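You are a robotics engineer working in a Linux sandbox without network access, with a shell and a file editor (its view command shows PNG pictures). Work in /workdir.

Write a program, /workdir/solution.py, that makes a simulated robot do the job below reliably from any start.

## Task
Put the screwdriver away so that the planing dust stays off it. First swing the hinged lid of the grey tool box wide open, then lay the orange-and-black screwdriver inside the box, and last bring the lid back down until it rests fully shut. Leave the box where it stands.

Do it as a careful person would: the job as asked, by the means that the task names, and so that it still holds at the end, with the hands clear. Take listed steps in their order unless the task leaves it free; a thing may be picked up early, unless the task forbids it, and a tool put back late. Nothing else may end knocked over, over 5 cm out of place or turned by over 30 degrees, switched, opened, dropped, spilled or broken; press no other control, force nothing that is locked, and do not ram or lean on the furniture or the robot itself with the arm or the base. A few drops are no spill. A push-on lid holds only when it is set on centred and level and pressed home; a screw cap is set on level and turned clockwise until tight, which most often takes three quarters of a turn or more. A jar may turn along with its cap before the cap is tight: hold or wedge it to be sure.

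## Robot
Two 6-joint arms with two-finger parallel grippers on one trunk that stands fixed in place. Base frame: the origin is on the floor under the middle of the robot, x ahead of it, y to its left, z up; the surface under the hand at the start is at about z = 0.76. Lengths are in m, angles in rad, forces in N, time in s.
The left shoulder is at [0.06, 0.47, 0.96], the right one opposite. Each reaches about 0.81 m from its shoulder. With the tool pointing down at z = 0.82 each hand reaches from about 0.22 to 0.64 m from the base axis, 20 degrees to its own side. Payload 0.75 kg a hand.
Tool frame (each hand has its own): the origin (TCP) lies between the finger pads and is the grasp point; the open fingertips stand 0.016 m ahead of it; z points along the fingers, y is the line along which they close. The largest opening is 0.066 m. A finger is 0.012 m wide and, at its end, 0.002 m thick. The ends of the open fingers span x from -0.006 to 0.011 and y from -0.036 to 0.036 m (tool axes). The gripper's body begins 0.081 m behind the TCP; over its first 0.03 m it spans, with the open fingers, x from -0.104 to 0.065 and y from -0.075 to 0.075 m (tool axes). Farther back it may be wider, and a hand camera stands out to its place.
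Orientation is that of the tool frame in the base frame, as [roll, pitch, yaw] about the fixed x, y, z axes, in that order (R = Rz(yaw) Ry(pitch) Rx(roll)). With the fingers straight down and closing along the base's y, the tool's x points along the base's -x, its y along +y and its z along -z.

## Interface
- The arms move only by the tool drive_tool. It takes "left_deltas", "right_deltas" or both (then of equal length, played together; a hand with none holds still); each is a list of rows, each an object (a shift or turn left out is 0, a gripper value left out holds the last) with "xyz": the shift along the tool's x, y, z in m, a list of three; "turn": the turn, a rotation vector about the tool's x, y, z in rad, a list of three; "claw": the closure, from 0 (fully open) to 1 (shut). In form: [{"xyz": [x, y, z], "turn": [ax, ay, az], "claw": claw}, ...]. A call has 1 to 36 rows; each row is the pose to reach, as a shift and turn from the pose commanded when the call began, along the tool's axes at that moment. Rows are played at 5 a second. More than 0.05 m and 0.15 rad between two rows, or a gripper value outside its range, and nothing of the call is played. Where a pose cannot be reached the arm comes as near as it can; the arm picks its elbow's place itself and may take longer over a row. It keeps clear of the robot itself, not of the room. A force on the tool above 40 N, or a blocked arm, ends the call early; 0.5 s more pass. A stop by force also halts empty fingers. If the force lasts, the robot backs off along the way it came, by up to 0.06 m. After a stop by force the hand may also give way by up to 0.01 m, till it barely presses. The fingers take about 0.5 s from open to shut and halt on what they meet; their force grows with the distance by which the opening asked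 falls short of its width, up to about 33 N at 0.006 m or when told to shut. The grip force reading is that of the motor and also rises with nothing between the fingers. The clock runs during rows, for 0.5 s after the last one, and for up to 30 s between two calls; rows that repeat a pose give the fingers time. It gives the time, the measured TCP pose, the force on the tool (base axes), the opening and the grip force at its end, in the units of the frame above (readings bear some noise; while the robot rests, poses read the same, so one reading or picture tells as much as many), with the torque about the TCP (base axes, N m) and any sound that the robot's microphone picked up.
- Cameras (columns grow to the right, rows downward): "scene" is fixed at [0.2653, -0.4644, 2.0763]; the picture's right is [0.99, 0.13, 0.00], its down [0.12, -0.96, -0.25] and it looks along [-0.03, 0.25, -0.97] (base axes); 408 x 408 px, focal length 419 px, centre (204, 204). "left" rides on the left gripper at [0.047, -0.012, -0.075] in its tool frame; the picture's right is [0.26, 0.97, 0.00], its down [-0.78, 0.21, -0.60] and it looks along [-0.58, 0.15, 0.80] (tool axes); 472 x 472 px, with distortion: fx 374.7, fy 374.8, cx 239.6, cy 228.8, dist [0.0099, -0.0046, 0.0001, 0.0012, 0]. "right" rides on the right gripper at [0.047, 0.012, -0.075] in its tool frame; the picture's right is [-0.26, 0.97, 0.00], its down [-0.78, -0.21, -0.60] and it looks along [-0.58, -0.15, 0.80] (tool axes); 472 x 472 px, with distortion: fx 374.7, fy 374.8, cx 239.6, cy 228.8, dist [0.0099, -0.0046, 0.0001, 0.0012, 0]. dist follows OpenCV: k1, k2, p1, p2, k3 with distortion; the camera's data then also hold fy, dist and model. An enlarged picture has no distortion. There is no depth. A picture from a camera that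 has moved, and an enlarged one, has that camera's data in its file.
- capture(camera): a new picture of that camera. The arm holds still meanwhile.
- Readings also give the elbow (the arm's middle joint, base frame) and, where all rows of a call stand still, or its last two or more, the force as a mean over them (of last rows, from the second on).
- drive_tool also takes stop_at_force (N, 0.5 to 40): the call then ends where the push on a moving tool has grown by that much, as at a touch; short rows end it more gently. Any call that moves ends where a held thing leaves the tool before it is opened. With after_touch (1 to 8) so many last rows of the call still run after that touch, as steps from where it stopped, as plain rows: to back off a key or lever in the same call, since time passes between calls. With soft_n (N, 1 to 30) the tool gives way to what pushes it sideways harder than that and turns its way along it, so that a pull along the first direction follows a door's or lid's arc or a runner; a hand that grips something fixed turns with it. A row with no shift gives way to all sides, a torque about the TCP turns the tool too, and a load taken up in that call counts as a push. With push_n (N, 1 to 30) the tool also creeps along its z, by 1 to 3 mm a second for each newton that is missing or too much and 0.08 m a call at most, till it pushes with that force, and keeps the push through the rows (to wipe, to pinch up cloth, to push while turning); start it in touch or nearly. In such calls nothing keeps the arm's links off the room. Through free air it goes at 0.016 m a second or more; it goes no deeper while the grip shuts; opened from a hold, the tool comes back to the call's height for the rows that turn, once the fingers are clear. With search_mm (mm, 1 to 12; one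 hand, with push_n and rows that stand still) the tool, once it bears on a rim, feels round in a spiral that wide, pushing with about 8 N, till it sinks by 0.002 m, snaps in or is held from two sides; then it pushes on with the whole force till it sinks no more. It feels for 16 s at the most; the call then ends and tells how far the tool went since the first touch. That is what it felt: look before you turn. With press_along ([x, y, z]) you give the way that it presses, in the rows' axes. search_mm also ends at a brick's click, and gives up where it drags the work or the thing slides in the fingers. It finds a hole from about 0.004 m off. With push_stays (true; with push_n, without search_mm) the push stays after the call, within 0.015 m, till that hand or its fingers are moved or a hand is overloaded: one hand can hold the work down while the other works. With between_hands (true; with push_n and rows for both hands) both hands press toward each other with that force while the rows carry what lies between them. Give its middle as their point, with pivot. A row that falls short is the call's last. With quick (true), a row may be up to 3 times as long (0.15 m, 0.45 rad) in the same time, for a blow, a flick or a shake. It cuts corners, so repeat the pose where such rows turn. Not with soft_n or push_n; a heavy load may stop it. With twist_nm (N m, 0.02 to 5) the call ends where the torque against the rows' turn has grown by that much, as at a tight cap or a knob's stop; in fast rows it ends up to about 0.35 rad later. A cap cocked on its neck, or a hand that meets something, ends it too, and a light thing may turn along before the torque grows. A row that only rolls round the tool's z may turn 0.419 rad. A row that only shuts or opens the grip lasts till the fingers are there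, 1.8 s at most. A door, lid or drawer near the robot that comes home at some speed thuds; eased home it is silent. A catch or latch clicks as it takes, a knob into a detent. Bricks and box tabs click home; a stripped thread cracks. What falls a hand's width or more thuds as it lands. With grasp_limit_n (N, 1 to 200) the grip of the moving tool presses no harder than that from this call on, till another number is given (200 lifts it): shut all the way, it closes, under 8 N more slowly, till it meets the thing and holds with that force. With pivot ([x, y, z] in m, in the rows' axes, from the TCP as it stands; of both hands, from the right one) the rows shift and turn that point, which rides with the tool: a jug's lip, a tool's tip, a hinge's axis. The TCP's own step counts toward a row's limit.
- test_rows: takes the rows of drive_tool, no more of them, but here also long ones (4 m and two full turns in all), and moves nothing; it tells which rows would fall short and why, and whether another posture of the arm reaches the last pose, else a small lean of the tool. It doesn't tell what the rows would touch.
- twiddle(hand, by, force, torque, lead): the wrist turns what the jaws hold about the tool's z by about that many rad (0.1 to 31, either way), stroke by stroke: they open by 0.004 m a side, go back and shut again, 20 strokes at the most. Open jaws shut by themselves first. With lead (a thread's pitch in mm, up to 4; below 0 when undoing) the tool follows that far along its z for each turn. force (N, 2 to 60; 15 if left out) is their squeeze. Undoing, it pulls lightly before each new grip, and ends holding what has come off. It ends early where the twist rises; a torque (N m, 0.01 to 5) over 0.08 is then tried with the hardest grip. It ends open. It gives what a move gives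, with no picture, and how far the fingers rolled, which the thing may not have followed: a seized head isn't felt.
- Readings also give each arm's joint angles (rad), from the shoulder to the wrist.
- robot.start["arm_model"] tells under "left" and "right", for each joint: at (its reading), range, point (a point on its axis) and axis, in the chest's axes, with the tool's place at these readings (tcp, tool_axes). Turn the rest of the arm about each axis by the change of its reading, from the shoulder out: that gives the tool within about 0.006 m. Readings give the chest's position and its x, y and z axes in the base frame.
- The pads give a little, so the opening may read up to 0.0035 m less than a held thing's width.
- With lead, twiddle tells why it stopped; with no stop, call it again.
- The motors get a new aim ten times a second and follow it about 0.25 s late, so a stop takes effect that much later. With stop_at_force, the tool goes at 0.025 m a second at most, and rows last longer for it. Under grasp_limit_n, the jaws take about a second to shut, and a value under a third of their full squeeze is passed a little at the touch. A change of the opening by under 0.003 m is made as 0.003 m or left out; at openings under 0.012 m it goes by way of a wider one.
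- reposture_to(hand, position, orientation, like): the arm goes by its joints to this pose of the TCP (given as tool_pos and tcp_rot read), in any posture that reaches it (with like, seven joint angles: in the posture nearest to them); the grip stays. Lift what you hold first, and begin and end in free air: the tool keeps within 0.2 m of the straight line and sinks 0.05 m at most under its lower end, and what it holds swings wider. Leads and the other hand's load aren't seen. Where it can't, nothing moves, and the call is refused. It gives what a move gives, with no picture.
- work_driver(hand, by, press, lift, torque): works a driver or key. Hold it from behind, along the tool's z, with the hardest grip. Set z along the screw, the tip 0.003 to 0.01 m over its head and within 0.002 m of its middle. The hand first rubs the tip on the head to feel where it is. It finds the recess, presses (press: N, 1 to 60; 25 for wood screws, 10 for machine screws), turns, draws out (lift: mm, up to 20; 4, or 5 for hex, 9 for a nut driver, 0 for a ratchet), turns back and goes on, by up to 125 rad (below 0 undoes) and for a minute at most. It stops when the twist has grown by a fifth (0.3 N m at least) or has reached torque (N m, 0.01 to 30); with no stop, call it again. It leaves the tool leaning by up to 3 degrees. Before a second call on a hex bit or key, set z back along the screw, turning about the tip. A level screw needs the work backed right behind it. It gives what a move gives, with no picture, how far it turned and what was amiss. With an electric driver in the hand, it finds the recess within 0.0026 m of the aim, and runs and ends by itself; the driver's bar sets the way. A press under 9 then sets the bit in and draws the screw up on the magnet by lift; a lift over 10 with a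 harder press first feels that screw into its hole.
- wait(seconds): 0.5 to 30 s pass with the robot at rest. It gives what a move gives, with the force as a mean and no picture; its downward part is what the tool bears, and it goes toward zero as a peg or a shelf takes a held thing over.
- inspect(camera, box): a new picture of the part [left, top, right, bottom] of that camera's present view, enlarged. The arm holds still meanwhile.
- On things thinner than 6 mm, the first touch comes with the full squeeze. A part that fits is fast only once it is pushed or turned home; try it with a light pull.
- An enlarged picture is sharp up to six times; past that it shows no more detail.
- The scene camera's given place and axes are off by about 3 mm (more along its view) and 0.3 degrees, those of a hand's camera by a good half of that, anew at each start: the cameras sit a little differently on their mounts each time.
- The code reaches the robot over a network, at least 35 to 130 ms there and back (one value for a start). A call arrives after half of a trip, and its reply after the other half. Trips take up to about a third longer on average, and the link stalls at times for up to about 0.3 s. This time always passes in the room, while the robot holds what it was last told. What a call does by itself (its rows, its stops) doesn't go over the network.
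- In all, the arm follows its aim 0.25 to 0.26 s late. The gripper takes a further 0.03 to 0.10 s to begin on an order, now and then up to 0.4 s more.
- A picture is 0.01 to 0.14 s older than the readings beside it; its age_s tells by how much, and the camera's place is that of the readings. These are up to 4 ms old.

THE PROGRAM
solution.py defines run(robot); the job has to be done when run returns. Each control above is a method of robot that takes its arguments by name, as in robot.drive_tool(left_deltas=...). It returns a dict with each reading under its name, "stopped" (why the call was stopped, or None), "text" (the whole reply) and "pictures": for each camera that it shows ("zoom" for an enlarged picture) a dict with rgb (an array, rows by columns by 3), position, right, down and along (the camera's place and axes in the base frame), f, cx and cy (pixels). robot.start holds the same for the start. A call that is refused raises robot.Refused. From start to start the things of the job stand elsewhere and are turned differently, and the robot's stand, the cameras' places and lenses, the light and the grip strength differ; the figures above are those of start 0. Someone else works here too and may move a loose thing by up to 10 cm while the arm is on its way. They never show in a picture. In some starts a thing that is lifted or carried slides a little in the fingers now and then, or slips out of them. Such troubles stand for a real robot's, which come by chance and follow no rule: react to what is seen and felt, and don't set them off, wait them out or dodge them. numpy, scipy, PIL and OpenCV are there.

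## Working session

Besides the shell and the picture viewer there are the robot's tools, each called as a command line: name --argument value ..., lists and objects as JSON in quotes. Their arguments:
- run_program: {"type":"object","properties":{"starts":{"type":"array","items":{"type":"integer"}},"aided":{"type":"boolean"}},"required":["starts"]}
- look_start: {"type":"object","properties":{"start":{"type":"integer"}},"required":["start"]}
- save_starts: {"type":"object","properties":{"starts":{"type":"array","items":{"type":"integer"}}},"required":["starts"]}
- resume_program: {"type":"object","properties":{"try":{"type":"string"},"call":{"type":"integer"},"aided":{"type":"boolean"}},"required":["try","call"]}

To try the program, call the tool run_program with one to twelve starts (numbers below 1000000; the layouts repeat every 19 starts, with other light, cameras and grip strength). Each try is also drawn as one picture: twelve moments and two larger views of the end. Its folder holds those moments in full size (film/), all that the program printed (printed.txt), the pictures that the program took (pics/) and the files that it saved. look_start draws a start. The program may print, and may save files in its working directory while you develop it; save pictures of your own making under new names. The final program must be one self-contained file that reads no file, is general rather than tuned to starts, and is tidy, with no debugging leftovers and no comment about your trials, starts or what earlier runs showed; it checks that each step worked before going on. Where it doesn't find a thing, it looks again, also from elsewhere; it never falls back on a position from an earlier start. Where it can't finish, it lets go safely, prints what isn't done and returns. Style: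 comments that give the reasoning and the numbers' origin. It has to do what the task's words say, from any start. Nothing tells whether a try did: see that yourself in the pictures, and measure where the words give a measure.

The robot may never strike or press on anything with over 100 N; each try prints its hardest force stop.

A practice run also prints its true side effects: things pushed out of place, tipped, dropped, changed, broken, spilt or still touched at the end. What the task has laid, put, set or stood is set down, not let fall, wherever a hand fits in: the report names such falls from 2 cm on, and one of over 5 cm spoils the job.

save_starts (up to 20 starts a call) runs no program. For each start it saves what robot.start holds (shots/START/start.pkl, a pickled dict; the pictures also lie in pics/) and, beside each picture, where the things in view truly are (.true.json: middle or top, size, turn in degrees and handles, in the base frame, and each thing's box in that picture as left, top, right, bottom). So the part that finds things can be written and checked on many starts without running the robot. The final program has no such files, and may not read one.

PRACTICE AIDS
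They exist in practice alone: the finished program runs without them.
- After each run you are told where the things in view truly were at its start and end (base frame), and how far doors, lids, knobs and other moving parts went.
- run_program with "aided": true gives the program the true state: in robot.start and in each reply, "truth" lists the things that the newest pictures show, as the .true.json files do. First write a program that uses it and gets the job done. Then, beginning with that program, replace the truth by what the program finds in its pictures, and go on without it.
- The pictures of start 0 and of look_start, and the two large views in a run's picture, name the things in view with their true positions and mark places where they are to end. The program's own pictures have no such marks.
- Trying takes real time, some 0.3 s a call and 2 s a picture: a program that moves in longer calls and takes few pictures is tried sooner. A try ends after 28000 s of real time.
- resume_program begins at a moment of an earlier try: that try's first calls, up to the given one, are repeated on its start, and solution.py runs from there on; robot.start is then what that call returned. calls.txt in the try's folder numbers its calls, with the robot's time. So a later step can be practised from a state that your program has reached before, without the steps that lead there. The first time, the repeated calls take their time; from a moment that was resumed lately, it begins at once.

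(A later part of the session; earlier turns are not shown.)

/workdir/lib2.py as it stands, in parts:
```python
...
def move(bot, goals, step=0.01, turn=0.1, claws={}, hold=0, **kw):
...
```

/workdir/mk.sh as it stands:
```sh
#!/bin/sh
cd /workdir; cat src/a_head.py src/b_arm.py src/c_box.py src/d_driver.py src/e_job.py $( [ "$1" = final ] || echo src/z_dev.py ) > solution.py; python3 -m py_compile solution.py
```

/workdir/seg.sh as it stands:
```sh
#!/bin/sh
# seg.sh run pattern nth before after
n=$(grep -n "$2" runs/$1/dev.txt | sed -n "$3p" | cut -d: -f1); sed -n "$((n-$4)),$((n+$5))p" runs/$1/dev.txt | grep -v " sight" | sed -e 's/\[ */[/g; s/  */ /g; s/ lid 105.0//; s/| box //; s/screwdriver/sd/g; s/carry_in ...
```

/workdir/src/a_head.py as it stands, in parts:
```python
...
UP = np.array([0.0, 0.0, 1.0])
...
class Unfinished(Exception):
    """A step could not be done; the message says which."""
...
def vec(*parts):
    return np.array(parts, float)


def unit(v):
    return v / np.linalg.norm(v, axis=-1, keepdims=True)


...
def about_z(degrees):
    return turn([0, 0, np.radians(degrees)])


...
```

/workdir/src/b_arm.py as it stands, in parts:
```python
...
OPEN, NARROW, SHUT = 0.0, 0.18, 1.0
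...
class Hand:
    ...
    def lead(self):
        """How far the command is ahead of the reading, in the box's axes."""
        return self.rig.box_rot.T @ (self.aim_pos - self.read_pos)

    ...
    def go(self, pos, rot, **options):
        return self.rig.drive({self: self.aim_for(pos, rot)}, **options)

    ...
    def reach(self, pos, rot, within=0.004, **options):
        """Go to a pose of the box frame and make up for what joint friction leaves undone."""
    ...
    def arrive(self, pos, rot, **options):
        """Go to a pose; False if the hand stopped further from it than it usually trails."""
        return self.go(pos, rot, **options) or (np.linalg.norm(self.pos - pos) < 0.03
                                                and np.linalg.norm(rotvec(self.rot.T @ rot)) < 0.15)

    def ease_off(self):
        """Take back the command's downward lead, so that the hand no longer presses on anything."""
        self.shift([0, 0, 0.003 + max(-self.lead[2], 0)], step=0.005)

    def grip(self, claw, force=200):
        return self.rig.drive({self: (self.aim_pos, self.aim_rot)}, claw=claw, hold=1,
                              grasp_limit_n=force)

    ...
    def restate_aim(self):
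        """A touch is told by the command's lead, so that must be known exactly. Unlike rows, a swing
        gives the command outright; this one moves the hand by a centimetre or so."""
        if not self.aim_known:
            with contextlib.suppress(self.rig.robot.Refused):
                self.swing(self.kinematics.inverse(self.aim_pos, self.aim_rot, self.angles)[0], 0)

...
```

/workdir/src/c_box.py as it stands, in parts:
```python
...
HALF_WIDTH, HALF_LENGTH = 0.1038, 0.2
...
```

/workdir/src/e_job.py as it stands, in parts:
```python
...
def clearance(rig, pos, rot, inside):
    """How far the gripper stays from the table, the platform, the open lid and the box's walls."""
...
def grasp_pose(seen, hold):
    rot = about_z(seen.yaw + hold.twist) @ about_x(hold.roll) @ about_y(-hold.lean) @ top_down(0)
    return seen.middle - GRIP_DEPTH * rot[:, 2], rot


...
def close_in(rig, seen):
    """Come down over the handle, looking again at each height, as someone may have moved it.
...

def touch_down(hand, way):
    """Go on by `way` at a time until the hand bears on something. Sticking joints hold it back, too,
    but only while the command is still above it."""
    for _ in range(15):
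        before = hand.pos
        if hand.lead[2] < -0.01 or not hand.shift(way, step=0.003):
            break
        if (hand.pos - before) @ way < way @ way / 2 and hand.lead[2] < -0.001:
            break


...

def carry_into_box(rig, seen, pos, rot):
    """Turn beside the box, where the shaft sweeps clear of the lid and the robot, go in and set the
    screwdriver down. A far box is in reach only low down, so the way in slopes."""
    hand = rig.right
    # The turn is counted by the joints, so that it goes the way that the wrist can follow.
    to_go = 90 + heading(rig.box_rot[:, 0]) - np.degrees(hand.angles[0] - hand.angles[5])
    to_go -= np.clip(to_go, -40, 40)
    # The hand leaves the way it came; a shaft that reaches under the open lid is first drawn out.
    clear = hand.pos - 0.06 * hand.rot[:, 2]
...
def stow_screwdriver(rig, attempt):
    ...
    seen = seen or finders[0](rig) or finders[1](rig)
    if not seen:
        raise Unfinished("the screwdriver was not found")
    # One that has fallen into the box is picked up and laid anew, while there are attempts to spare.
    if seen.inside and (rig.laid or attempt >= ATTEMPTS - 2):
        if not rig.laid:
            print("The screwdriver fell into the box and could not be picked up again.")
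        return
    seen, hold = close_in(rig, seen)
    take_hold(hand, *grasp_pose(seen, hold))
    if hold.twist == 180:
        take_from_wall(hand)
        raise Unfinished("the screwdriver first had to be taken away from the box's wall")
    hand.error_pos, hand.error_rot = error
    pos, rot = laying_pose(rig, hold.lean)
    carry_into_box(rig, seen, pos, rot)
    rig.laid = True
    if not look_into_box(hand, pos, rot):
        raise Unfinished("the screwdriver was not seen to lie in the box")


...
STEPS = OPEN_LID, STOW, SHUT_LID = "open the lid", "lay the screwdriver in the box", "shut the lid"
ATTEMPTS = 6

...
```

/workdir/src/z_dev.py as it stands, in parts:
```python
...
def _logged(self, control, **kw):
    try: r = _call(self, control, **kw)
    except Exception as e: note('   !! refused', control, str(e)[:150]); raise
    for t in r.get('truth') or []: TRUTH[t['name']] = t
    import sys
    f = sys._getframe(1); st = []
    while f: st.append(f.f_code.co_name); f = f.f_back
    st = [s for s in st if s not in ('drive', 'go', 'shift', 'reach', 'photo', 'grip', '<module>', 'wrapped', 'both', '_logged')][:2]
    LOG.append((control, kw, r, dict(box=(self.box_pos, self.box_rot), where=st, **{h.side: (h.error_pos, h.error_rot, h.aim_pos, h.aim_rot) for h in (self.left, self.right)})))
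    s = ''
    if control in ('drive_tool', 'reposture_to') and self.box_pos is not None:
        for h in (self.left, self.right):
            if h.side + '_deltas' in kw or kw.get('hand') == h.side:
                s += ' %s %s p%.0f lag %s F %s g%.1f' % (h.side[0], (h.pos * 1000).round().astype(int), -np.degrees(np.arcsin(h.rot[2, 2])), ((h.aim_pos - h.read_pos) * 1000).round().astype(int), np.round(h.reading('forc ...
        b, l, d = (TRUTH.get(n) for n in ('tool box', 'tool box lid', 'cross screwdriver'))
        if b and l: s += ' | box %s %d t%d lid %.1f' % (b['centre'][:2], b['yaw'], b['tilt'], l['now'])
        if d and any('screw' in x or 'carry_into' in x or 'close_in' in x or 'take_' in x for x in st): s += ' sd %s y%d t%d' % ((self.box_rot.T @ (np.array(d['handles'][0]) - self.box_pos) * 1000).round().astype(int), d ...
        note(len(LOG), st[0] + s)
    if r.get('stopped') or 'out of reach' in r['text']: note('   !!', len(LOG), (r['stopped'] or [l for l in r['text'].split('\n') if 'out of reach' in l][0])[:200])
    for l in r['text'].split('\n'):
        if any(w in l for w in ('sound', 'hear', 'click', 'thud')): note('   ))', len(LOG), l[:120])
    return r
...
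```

```bash
cd /workdir; python3 - <<'E'
p='src/e_job.py'; s=open(p).read()
a=s.index('def touch_down('); b=s.index('def carry_into_box(')
s=s[:a]+'''def touch_down(hand, pos, rot, way):
    """Go down along `way`, through `pos`, until the hand bears on something. Joint friction holds it
    back by 3 mm at most, so a command that leads by 7 mm moves it on and presses with under 20 N."""
    for _ in range(20):
        before = hand.pos
        if not hand.arrive(pos + way * ((before - pos) @ way + 0.007 + hand.lead[2]), rot, step=0.006):
            break
        if before[2] - hand.pos[2] < 0.001 or hand.pos[2] < pos[2] - 0.02:
            break


def move_jaws(hand, claw):
    """Fingertips that press on a surface jam as they move."""
    for _ in range(3):
        hand.ease_off()
        if hand.grip(claw):
            break


def take_hold(hand, pos, rot):
    """Bring the jaws down on both sides of the screwdriver until they touch the table, for the
    deepest hold, and shut them. At 54 mm they leave the handle 10 mm a side and keep off most of
    what lies next to it. False if they met something on the way."""
    above = pos - 0.055 * rot[:, 2]
    hand.go(vec(*above[:2], max(above[2], hand.pos[2])), rot, claw=NARROW)
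    hand.restate_aim()
    hand.reach(above, rot)
    touch_down(hand, pos, rot, rot[:, 2])
    if hand.pos[2] > pos[2] + 0.011 + 0.012 * abs(rot[2, 1]):    # a rolled hand stands on one finger
        hand.reach(above, rot, within=0.01)
        return False
    move_jaws(hand, SHUT)
    return True


def holds_handle(hand):
    return 0.018 < hand.gap < 0.042    # it is 24 to 34 mm thick


def lower(hand, pos, rot):
    """Lower the screwdriver until it bears on what is under it. True if that is near the pose; a
    handle that has slid in the jaws bears up to 2 cm early."""
    hand.restate_aim()
    if hand.pos[2] > pos[2] + 0.06:
        hand.go(pos + [0, 0, 0.06], rot, step=0.012)
    touch_down(hand, pos, rot, -UP)
    return hand.pos[2] < pos[2] + 0.028


def let_go(hand, pos, rot):
    move_jaws(hand, NARROW)
    hand.go(pos + [0, 0, 0.11], rot, step=0.015)


def set_aside(hand, shift):
    pos, rot = hand.pos + shift, hand.rot
    hand.go(pos + [0, 0, 0.03], rot, step=0.01)
    lower(hand, pos, rot)
    let_go(hand, pos, rot)


def pick_up(rig, seen):
    """Take the handle so that it can be laid in the box; returns the sighting and the hold.
    A screwdriver that lies against something is only moved clear of it, for the next attempt."""
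    hand = rig.right
    seen, hold = close_in(rig, seen)
    pos, rot = grasp_pose(seen, hold)
    if take_hold(hand, pos, rot):
        if hold.twist != 180:
            return seen, hold
        core = vec(HALF_WIDTH - 0.04, HALF_LENGTH - 0.04, 1)
        set_aside(hand, 0.08 * unit(pos - np.clip(pos, -core, core)))    # there any hold has room
        raise Unfinished("the screwdriver first had to be taken away from the box's wall")
    # Beside a plank only the thin shaft leaves room for a finger. One comes down 8 mm from its
    # root, first on the side away from the robot.
    along, across, _ = about_z(seen.yaw).T
    for away in sorted((across, -across), key=lambda way: way[0]):
        root = pos + 0.08 * along + 0.019 * away
        if clearance(rig, root + 0.03 * away, rot, seen.inside) > 0.01 and take_hold(hand, root, rot):
            set_aside(hand, 0.03 * away)
            raise Unfinished("the screwdriver first had to be drawn away from what it lay against")
    raise Unfinished("the fingers did not get down beside the screwdriver")


'''+s[b:]
old=s[s.index('    seen, hold = close_in(rig, seen)\n    take_hold'):s.index('    hand.error_pos, hand.error_rot = error')]
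s=s.replace(old,'    seen, hold = pick_up(rig, seen)\n').replace('ATTEMPTS = 6','ATTEMPTS = 8')
open(p,'w').write(s)
p='src/z_dev.py'; s=open(p).read()
s=s.replace("'take_' in x for","'take_' in x or 'touch' in x or 'set_as' in x for").replace("'wrapped', 'both',","'wrapped', 'both', 'arrive',")
open(p,'w').write(s)
E
./mk.sh; sed -n 143,147p runs/063_start137/calls.txt | cut -c1-150
```

```text
143 204.6 s drive_tool
144 205.9 s drive_tool
145 208.4 s drive_tool
146 209.8 s drive_tool
147 210.7 s drive_tool
```

resume_program --try "063_start137" --call 148 --aided true

```text
start 137: the program ran to its end; ended at 474 s after 170 calls; force stops 0; side effects: none; picture: runs/064_start137/film.png
truly, at the start (base frame, m): tool box lid middle [0.354, 0.154, 0.927], turned to -0.0 degrees (shut 0.0, open 105.0); cross screwdriver middle [0.409, -0.226, 0.775], turned -93.0 degrees; tool box middle [0.355, 0.154, 0.821], turned -84.0 degrees
truly, at the end (base frame, m): tool box lid middle [0.355, 0.157, 0.927], turned to -0.0 degrees (shut 0.0, open 105.0); cross screwdriver middle [0.367, 0.129, 0.776], turned 93.0 degrees; tool box middle [0.356, 0.157, 0.822], turned -82.0 degrees
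truly, parts that move: tool box lid turns from 0 (shut) to 105 (open) degrees: -0 at the start, -0 to 105 on the way, -0 at the end
Trying to lay the screwdriver in the box: the screwdriver first had to be drawn away from what it lay against.
The screwdriver lies in the tool box and the lid is shut.
```

```bash
cd /workdir; ./seg.sh 064_start137 "drawn away" 1 32 0 150 | sed -e 's/ \[0.35[0-9], 0.15[0-9]\] -83 t0//'; grep -B3 -A16 "touch_down" runs/064_start137/dev.txt | tail -42 | sed -e 's/\[ */[/g; s/  */ /g; s/ lid 105.0//; s/| box.*t0 sd/sd/' | grep -v sight | cut -c1-130
```

```text
 .. 20 sd_from_hand (([85.7, -325.2, 15.1]), -108, False)
 .. 20 plan_hold (0, 6, 0)
21 take_hold r [81 -319 53] p82 lag [4 3 25] F [18 16 -4] g53.9 sd [88 -324 15] y-97 t0
22 take_hold r [87 -319 71] p84 lag [5 3 29] F [-2 -1 -9] g53.9 sd [88 -324 15] y-97 t0
23 touch_down r [89 -320 55] p85 lag [3 0 9] F [8 7 2] g53.9 sd [88 -324 15] y-97 t0
24 touch_down r [88 -322 47] p85 lag [1 -1 1] F [-12 -8 7] g53.9 sd [88 -324 15] y-97 t0
25 touch_down r [88 -322 47] p85 lag [-1 -2 -7] F [-16 -13 13] g53.6 sd [88 -324 15] y-97 t0
26 take_hold r [83 -324 54] p82 lag [3 3 13] F [-14 -11 -1] g53.9 sd [88 -324 15] y-97 t0
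27 take_hold r [85 -320 64] p83 lag [5 4 25] F [-5 -6 -6] g53.9 sd [88 -324 15] y-97 t0
28 take_hold r [87 -318 72] p84 lag [5 3 28] F [15 13 -4] g53.9 sd [88 -324 15] y-97 t0
29 take_hold r [46 -385 83] p85 lag [5 -1 20] F [14 11 -4] g53.9 sd [88 -324 15] y-97 t0
30 take_hold r [46 -391 79] p84 lag [4 0 15] F [9 5 -4] g53.9 sd [88 -324 15] y-97 t0
31 take_hold r [46 -392 79] p84 lag [4 2 11] F [-1 -1 -1] g53.9 sd [88 -324 15] y-97 t0
32 take_hold r [46 -391 81] p84 lag [3 3 5] F [-13 -10 0] g53.9 sd [88 -324 15] y-97 t0
33 take_hold r [46 -389 77] p84 lag [2 3 3] F [-2 -2 4] g53.9 sd [88 -324 15] y-97 t0
34 touch_down r [46 -389 68] p84 lag [1 1 3] F [4 2 6] g53.9 sd [88 -324 15] y-97 t0
35 touch_down r [44 -390 59] p84 lag [2 -1 2] F [3 2 5] g53.9 sd [88 -324 15] y-97 t0
36 touch_down r [44 -393 50] p84 lag [3 0 2] F [2 2 5] g53.9 sd [88 -324 15] y-97 t0
37 touch_down r [44 -394 40] p84 lag [3 1 2] F [2 2 4] g53.9 sd [88 -324 15] y-97 t0
38 touch_down r [44 -394 31] p84 lag [2 1 3] F [3 3 6] g53.9 sd [88 -324 15] y-97 t0
39 touch_down r [42 -395 21] p84 lag [4 2 3] F [-4 -3 4] g53.9 sd [83 -323 15] y-99 t22
40 touch_down r [43 -395 18] p84 lag [4 1 -5] F [1 1 19] g55.1 sd [83 -323 15] y-99 t22
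41 touch_down r [43 -395 18] p84 lag [4 0 -7] F [-2 -1 25] g55.7 sd [83 -323 15] y-99 t22
42 ease_off r [43 -395 18] p84 lag [4 0 3] F [-3 -2 12] g55.1
43 move_jaws r [44 -396 18] p84 lag [3 1 3] F [0 2 6] g2.6 sd [64 -316 17] y-101 t110
44 set_aside r [15 -390 33] p83 lag [4 4 18] F [13 9 -9] g2.6 sd [34 -310 31] y-101 t110
45 touch_down r [17 -385 22] p85 lag [2 2 3] F [0 -1 4] g2.6 sd [37 -305 23] y-101 t112
46 touch_down r [17 -384 18] p85 lag [0 0 -3] F [-8 -6 13] g2.6 sd [37 -304 19] y-100 t112
47 touch_down r [17 -384 18] p85 lag [-2 -3 -7] F [-11 -8 17] g2.6 sd [37 -304 18] y-100 t112
48 ease_off r [16 -385 18] p84 lag [-1 -2 3] F [-4 -2 4] g2.6
49 move_jaws r [18 -388 19] p84 lag [-3 0 2] F [-1 -4 5] g53.9
50 let_go r [7 -388 109] p82 lag [5 3 21] F [-1 -1 -8] g54.2 sd [39 -306 16] y-101 t101
Trying to lay the sd in the box: the sd first had to be drawn away from what it lay against.
 .. 75 plan_hold (0, 0, -6)
76 take_hold r [36 -310 76] p83 lag [4 2 21] F [16 14 -4] g53.9 sd [39 -307 16] y-101 t101
77 take_hold r [39 -310 74] p84 lag [6 2 21] F [15 15 -4] g53.9 sd [39 -307 16] y-101 t101
78 touch_down r [43 -308 64] p85 lag [1 0 3] F [4 4 5] g53.9 sd [39 -307 16] y-101 t101
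79 touch_down r [38 -311 53] p84 lag [2 2 4] F [-8 -8 2] g53.9 sd [39 -307 16] y-101 t101
80 touch_down r [35 -312 42] p83 lag [4 5 5] F [-11 -9 4] g53.9 sd [39 -307 16] y-101 t101
81 touch_down r [37 -308 31] p84 lag [3 4 4] F [-6 -6 3] g53.9 sd [39 -307 16] y-101 t101
82 touch_down r [39 -306 21] p84 lag [0 2 2] F [3 2 5] g53.9 sd [39 -307 16] y-101 t101
83 touch_down r [38 -307 20] p85 lag [-4 0 -5] F [9 7 14] g53.6 sd [39 -307 16] y-101 t101
84 touch_down r [38 -307 20] p85 lag [-7 -2 -7] F [-5 -6 9] g54.8 sd [39 -307 16] y-101 t101
85 ease_off r [35 -308 20] p84 lag [-4 -1 3] F [6 4 4] g54.5 | box [0.353, 0.155] -83 t0
86 move_jaws r [32 -308 20] p84 lag [-1 0 3] F [9 7 6] g28.7 sd [32 -306 16] y-96 t104
87 carry_into_box r [22 -304 58] p83 lag [8 4 28] F [-1 -1 -8] g28.7 sd [26 -309 52] y-96 t102
88 carry_into_box r [41 -299 221] p86 lag [-1 2 26] F [-2 0 -9] g27.3 sd [44 -303 216] y-101 t102
89 carry_into_box r [-39 -327 232] p77 lag [-1 -2 14] F [12 15 3] g27.3 sd [-36 -331 227] y-61 t105
90 carry_into_box r [-42 -332 218] p78 lag [0 0 16] F [10 13 2] g26.7 sd [-38 -337 216] y17 t104
91 carry_into_box r [-42 -333 229] p74 lag [2 3 6] F [-12 -8 -6] g25.8 sd [-38 -341 229] y92 t103
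92 carry_into_box r [0 -126 173] p75 lag [2 3 8] F [-16 -22 -6] g25.8 sd [2 -132 171] y92 t101
93 carry_into_box r [-1 -86 129] p76 lag [3 5 9] F [-17 -27 -4] g25.8 sd [2 -93 127] y92 t101
94 carry_into_box r [0 -83 115] p75 lag [3 2 5] F [3 6 4] g25.8 sd [3 -90 112] y92 t101
95 lower r [0 -87 79] p75 lag [3 4 8] F [3 6 4] g25.8 sd [3 -94 78] y92 t101
96 touch_down r [0 -86 60] p76 lag [2 5 12] F [-16 -24 0] g25.8 sd [4 -94 58] y92 t101
97 touch_down r [1 -84 44] p74 lag [2 3 9] F [2 3 4] g25.8 sd [4 -92 43] y93 t100
98 touch_down r [0 -84 30] p75 lag [2 2 7] F [3 5 4] g25.8 sd [3 -92 28] y92 t101
99 touch_down r [1 -83 29] p74 lag [1 -1 -5] F [-6 -9 13] g25.8 sd [4 -91 27] y92 t100
100 touch_down r [1 -83 29] p74 lag [0 -3 -7] F [-13 -18 10] g25.8 sd [4 -91 27] y92 t101
101 ease_off r [1 -84 29] p75 lag [0 -2 3] F [-2 -3 4] g25.8 | box [0.353, 0.155] -83 t0
102 move_jaws r [3 -86 29] p75 lag [-2 0 3] F [17 24 8] g53.4 | box [0.353, 0.155] -83 t0
103 let_go r [-5 -90 99] p77 lag [2 5 37] F [-2 -3 -8] g53.6 sd [3 -92 20] y92 t101
104 look_into_box r [1 -172 186] p75 lag [1 0 25] F [14 19 2] g65.8 sd [3 -92 20] y92 t101
 .. 106 screwdriver_from_hand (array([1.6, -77.3, 12.2]), 89, True)
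107 withdraw r [3 -170 295] p73 lag [0 -2 9] F [-17 -21 -12] g65.8 | box [0.353, 0.155] -83 t0
108 withdraw r [5 -330 287] p74 lag [-1 -2 18] F [16 12 7] g65.8 | box [0.353, 0.155] -83 t0
109 swing r [-303 -830 395] p89 lag [249 524 -94] F [5 -10 8] g65.8 | box [0.353, 0.155] -83 t0
 .. 110 box_in_photo 34/0.40 71/0.71 (array([0.3504, 0.1615]), np.float64(6.7), 103)
== shut_lid call 110 t 364 box [0.353, 0.155] -83.0
111 swing l [-85 341 309] p13 lag [-80 203 91] F [1 0 4] g65.5 | box [0.353, 0.155] -83 t0
112 come_to_see l [-86 308 183] p11 lag [0 0 -2] F [0 3 6] g65.5 | box [0.353, 0.155] -83 t0
114 swing r [-85 -342 309] p13 lag [-160 -506 91] F [3 -2 6] g65.8 | box [0.353, 0.155] -83 t0
115 come_to_see r [-84 -310 181] p12 lag [-1 2 0] F [4 0 5] g65.8 | box [0.353, 0.155] -83 t0
```

```bash
cd /workdir; ls; cat mk.sh; wc -l src/*; ls runs | tail -20
```

```text
__pycache__
ba.py
ba2.py
ba2m.pkl
ba2x.pkl
ba3.py
data.py
dev.py
e_job_053.py
e_job_054.py
e_job_060.py
exp1.py
exp10.py
exp11.py
exp12.py
exp13.py
exp14.py
exp15.py
exp16.py
exp17.py
exp18.py
exp19.py
exp2.py
exp20.py
exp21.py
exp22.py
exp23.py
exp24.py
exp25.py
exp26.py
exp27.py
exp3.py
exp4.py
exp5.py
exp6.py
exp7.py
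exp8.py
exp9.py
hand.py
layouts.pkl
lg.sh
lib.py
lib2.py
mk.sh
model.pkl
mont.py
new.pkl
old.pkl
pics
runs
sd_data.pkl
seg.sh
shots
sol_045.py
sol_046.py
sol_047.py
solution.py
src
st.sh
start0
t1.py
t10.py
t11.py
t12.py
t13.py
t14.py
t15.py
t16.py
t17.py
t18.py
t19.py
t1x.pkl
t2.py
t20.py
t21.py
t22.py
t23.py
t24.py
t25.py
t26.py
t27.py
t28.py
t29.pkl
t29.py
t3.py
t30.py
t31.py
t32.py
t4.py
t5.py
t6.py
t7.py
t8.py
t9.py
torq.py
view
vis0.py
vis1.py
visx.py
#!/bin/sh
cd /workdir; cat src/a_head.py src/b_arm.py src/c_box.py src/d_driver.py src/e_job.py $( [ "$1" = final ] || echo src/z_dev.py ) > solution.py; python3 -m py_compile solution.py
   62 src/a_head.py
  244 src/b_arm.py
  266 src/c_box.py
   87 src/d_driver.py
  807 src/e_job.py
   70 src/z_dev.py
   15 src/z_drop.py
 1551 total
061_start118
061_start124
061_start129
061_start134
061_start137
061_start148
061_start150
062_start134
062_start137
062_start138
062_start142
062_start144
062_start148
063_start121
063_start131
063_start134
063_start137
063_start144
063_start148
064_start137
```

```bash
cd /workdir; cat src/a_head.py src/b_arm.py
```

```text
"""Put the screwdriver away: open the tool box, lay the screwdriver in it, shut the lid."""
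import collections
import contextlib
import warnings

import cv2
import numpy as np
from scipy import ndimage, optimize
from scipy.spatial.transform import Rotation

UP = np.array([0.0, 0.0, 1.0])
TABLE_Z = 0.76


class Unfinished(Exception):
    """A step could not be done; the message says which."""


# ---------------------------------------------------------------- geometry

def vec(*parts):
    return np.array(parts, float)


def unit(v):
    return v / np.linalg.norm(v, axis=-1, keepdims=True)


def turn(rotvec):
    return Rotation.from_rotvec(rotvec).as_matrix()


def rotvec(matrix):
    return Rotation.from_matrix(matrix).as_rotvec()


def about_x(degrees):
    return turn([np.radians(degrees), 0, 0])


def about_y(degrees):
    return turn([0, np.radians(degrees), 0])


def about_z(degrees):
    return turn([0, 0, np.radians(degrees)])


def heading(v):
    return np.degrees(np.arctan2(v[1], v[0]))


def side_on(yaw, pitch):
    """Tool axes with the fingers pointing at `yaw`, `pitch` degrees under the level, and one jaw
    above the other. The camera is then on the fingers' left."""
    return about_z(yaw) @ about_y(pitch) @ np.array([[0, 0, 1.0], [1, 0, 0], [0, 1, 0]])


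def top_down(yaw):
    """Tool axes with the fingers straight down and the camera looking toward `yaw` degrees."""
    return about_z(yaw) @ np.diag([-1.0, 1.0, -1.0])


# ---------------------------------------------------------------- arms

TIP = 0.016        # fingertips ahead of the TCP
JAW = 0.033        # each open jaw beside the tool's axis
OPEN, NARROW, SHUT = 0.0, 0.18, 1.0


class Kinematics:
    """One arm from robot.start["arm_model"]; the third of its seven joints is a stand-in."""
    JOINTS = [0, 1, 3, 4, 5, 6]

    def __init__(self, model, chest):
        self.home = np.array(model["at"])[self.JOINTS]
        # Planned poses keep off the stops by what the joints sag, and leave the elbow 10 mm of reach.
        low, high = np.array(model["range"])[self.JOINTS].T
        self.low, self.high = low + np.radians([4, 4, 20, 4, 4, 5]), high - np.radians([4, 4, 4, 4, 4, 5])
        self.points = np.array(model["point"])[self.JOINTS] + chest
        self.axes = unit(np.array(model["axis"])[self.JOINTS])
        self.tcp = np.array(model["tcp"]) + chest
        self.tool = Rotation.from_matrix(np.array(model["tool_axes"]).T).as_matrix()

    def forward(self, angles):
        """TCP, tool axes and the 6 x 6 Jacobian at these joint angles."""
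        rot, shift, points, axes = np.eye(3), np.zeros(3), [], []
        for point, axis, angle in zip(self.points, self.axes, angles - self.home):
            points.append(rot @ point + shift)
            axes.append(rot @ axis)
            step = turn(axis * angle)
            shift, rot = shift + rot @ (point - step @ point), rot @ step
        tcp = rot @ self.tcp + shift
        return tcp, rot @ self.tool, np.c_[np.cross(axes, tcp - np.array(points)), axes].T

    def inverse(self, pos, rot, seed):
        """The joint angles next to `seed` that come nearest to the pose, and the miss in m."""
        angles, weight = np.clip(seed, self.low, self.high), vec(1, 1, 1, 0.3, 0.3, 0.3)
        for _ in range(50):
            tcp, axes, jacobian = self.forward(angles)
            miss = np.r_[pos - tcp, rotvec(rot @ axes.T)] * weight
            jacobian = jacobian * weight[:, None]
            pull = jacobian.T @ miss
            jacobian *= np.where(pull < 0, angles > self.low, angles < self.high)
            step = jacobian.T @ np.linalg.solve(jacobian @ jacobian.T + 1e-4 * np.eye(6), miss)
            if np.abs(step).max() < 1e-4:
                break
            angles = np.clip(angles + step / max(1, np.abs(step).max() / 0.4), self.low, self.high)
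        return angles, np.linalg.norm(miss)

    def slew(self, pos, rot):
        """The heading of the wrist, 0.2 m behind the TCP, from the shoulder, in rad."""
        return np.radians(heading(pos - 0.2 * rot[:, 2] - self.points[1]))


class Rig:
    """The robot with its latest readings, its two hands and the place of the box."""

    def __init__(self, robot):
        self.robot = robot
        self.readings = dict(robot.start)
        self.left, self.right = Hand(self, "left"), Hand(self, "right")
        self.box_pos = self.box_rot = None
        self.home = None        # where the box stood before the robot touched it
        self.touched = False    # whether the robot may have shifted it from there
        self.clicked = False    # whether the catch has been heard since this was last cleared
        self.laid = False       # whether the screwdriver has been set down in the box

    def call(self, control, **arguments):
        reply = getattr(self.robot, control)(**arguments)
        self.readings.update(reply)
        self.clicked |= "click" in reply["text"]
        return reply

    def photo(self, camera):
        return Photo(self.call("capture", camera=camera)["pictures"][camera])

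    def drive(self, goals, step=0.03, claw=None, hold=0, **options):
        """Take the commanded pose of each hand in `goals` straight to its (pos, rot), at most
        `step` m and 0.12 rad a row. True if all rows were played."""
        begin = {hand: (hand.aim_pos, hand.aim_rot) for hand in goals}
        moves = {hand: (pos - hand.aim_pos, rotvec(hand.aim_rot.T @ rot))
                 for hand, (pos, rot) in goals.items()}
        count = max(int(max(np.linalg.norm(shift) / step, np.linalg.norm(spin) / 0.12)) + 1
                    for shift, spin in moves.values())
        shares = np.minimum(np.arange(1, count + hold + 1) / count, 1)
        for first in range(0, len(shares), 36):
            deltas = {}
            for hand, (shift, spin) in moves.items():
                rows = deltas[hand.side + "_deltas"] = []
                for share in shares[first:first + 36]:
                    pos, rot = begin[hand][0] + shift * share, begin[hand][1] @ turn(spin * share)
                    rows.append({"xyz": (hand.aim_rot.T @ (pos - hand.aim_pos)).tolist(),
                                 "turn": rotvec(hand.aim_rot.T @ rot).tolist()})
                    if claw is not None:
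                        rows[-1]["claw"] = float(claw)
                hand.aim_pos, hand.aim_rot = pos, rot
            reply = self.call("drive_tool", **deltas, **options)
            if reply["stopped"] or "out of reach" in reply["text"]:
                # After a stop the robot takes the measured pose for the commanded one; after a row
                # that fell short it keeps the nearest that it can reach, which is close to that.
                for hand in (self.left, self.right) if reply["stopped"] else goals:
                    hand.aim_pos, hand.aim_rot = hand.read_pos, hand.read_rot
                    hand.aim_known = bool(reply["stopped"])
                return False
        return True


class Hand:
    """One hand. Three poses differ on these soft arms: the commanded one (aim), the one that the
    motors read, and the true one. The last is the reading plus an error that the hand's camera
    measures, and that holds for a few centimetres around the place where it was measured."""

    def __init__(self, rig, side):
        self.rig, self.side = rig, side
        start = rig.robot.start
        self.kinematics = Kinematics(start["arm_model"][side], np.array(start["chest position"]))
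        self.aim_pos, self.aim_rot = self.read_pos, self.read_rot
        self.aim_known = True
        self.outward = 1 if side == "left" else -1    # the sign of y on its own side
        self.parked = False
        self.forget()

    def forget(self):
        self.error_pos, self.error_rot = np.zeros(3), np.eye(3)

    def reading(self, name):
        return self.rig.readings[f"{self.side}_{name}"]

    @property
    def read_pos(self):
        return np.array(self.reading("tool_pos"))

    @property
    def read_rot(self):
        return Rotation.from_euler("xyz", self.reading("tcp_rot")).as_matrix()

    @property
    def gap(self):
        return self.reading("finger_gap")

    @property
    def angles(self):
        return np.array(self.reading("joint angles"))[Kinematics.JOINTS]

    @property
    def pos(self):
        """The true TCP in the box frame."""
        return self.rig.box_rot.T @ (self.read_pos + self.error_pos - self.rig.box_pos)

    @property
    def rot(self):
        """The true tool axes in the box frame."""
        return self.rig.box_rot.T @ self.error_rot @ self.read_rot

    @property
    def lead(self):
        """How far the command is ahead of the reading, in the box's axes."""
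        return self.rig.box_rot.T @ (self.aim_pos - self.read_pos)

    def as_read(self, pos, rot):
        """What the motors read when the hand is truly at this pose of the box frame."""
        rig = self.rig
        return rig.box_pos + rig.box_rot @ pos - self.error_pos, self.error_rot.T @ rig.box_rot @ rot

    def aim_for(self, pos, rot):
        """The command for a pose of the box frame, given that the arm trails as much as now."""
        pos, rot = self.as_read(pos, rot)
        return self.aim_pos + pos - self.read_pos, rot @ self.read_rot.T @ self.aim_rot

    def aim_by(self, shift):
        return self.aim_pos + self.rig.box_rot @ vec(*shift), self.aim_rot

    def go(self, pos, rot, **options):
        return self.rig.drive({self: self.aim_for(pos, rot)}, **options)

    def shift(self, shift, **options):
        return self.rig.drive({self: self.aim_by(shift)}, **options)

    def reach(self, pos, rot, within=0.004, **options):
        """Go to a pose of the box frame and make up for what joint friction leaves undone."""
        for _ in range(4):
            if not self.go(pos, rot, **options):
                return False
            if np.linalg.norm(self.pos - pos) < within:
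                break
        return True

    def arrive(self, pos, rot, **options):
        """Go to a pose; False if the hand stopped further from it than it usually trails."""
        return self.go(pos, rot, **options) or (np.linalg.norm(self.pos - pos) < 0.03
                                                and np.linalg.norm(rotvec(self.rot.T @ rot)) < 0.15)

    def ease_off(self):
        """Take back the command's downward lead, so that the hand no longer presses on anything."""
        self.shift([0, 0, 0.003 + max(-self.lead[2], 0)], step=0.005)

    def grip(self, claw, force=200):
        return self.rig.drive({self: (self.aim_pos, self.aim_rot)}, claw=claw, hold=1,
                              grasp_limit_n=force)

    def swing_to(self, pos, rot):
        """Go by the joints, through free air, as near as they allow to a pose of the base frame:
        elbow up and wrist unflipped, as at the start."""
        seeds = [[self.kinematics.slew(pos, rot), 0.1, 1.6, roll, 1.4, spin]
                 for roll in (0, -1.2, 1.2) for spin in (0, -2, 2)]
        angles, _ = min((self.kinematics.inverse(pos, rot, seed) for seed in seeds),
                        key=lambda fit: 20 * fit[1] + (fit[0][4] < 0) + 0.1 * abs(fit[0][3]))
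        self.parked = False
        return self.swing(angles)

    def swing(self, angles, halvings=2):
        """The robot refuses a swing that bulges by over 0.2 m; that one is made in halves."""
        pos, rot, _ = self.kinematics.forward(angles)
        with warnings.catch_warnings():
            warnings.simplefilter("ignore")    # a level tool is the Euler angles' singular case
            euler = Rotation.from_matrix(rot).as_euler("xyz")
        try:
            reply = self.rig.call("reposture_to", hand=self.side, position=pos.tolist(),
                                  orientation=euler.tolist(), like=np.insert(angles, 2, 0).tolist())
        except self.rig.robot.Refused:
            if not halvings:
                raise
            return self.swing((self.angles + angles) / 2, halvings - 1) and self.swing(angles, halvings - 1)
        self.aim_pos, self.aim_rot = (self.read_pos, self.read_rot) if reply["stopped"] else (pos, rot)
        self.aim_known = True
        return not reply["stopped"]

    def restate_aim(self):
        """A touch is told by the command's lead, so that must be known exactly. Unlike rows, a swing
        gives the command outright; this one moves the hand by a centimetre or so."""
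        if not self.aim_known:
            with contextlib.suppress(self.rig.robot.Refused):
                self.swing(self.kinematics.inverse(self.aim_pos, self.aim_rot, self.angles)[0], 0)

    def hover(self, yaw, facing):
        """High over the table in the direction `yaw` from the shoulder, the camera toward `facing`."""
        self.forget()
        return self.swing_to(self.kinematics.points[1] + about_z(yaw) @ vec(0.24, 0, 0.2), top_down(facing))

    def park(self):
        """Out to the hand's own side, where the arm hides least from the scene camera."""
        if not self.parked:
            self.parked = self.hover(69 * self.outward, 69 * self.outward)
```

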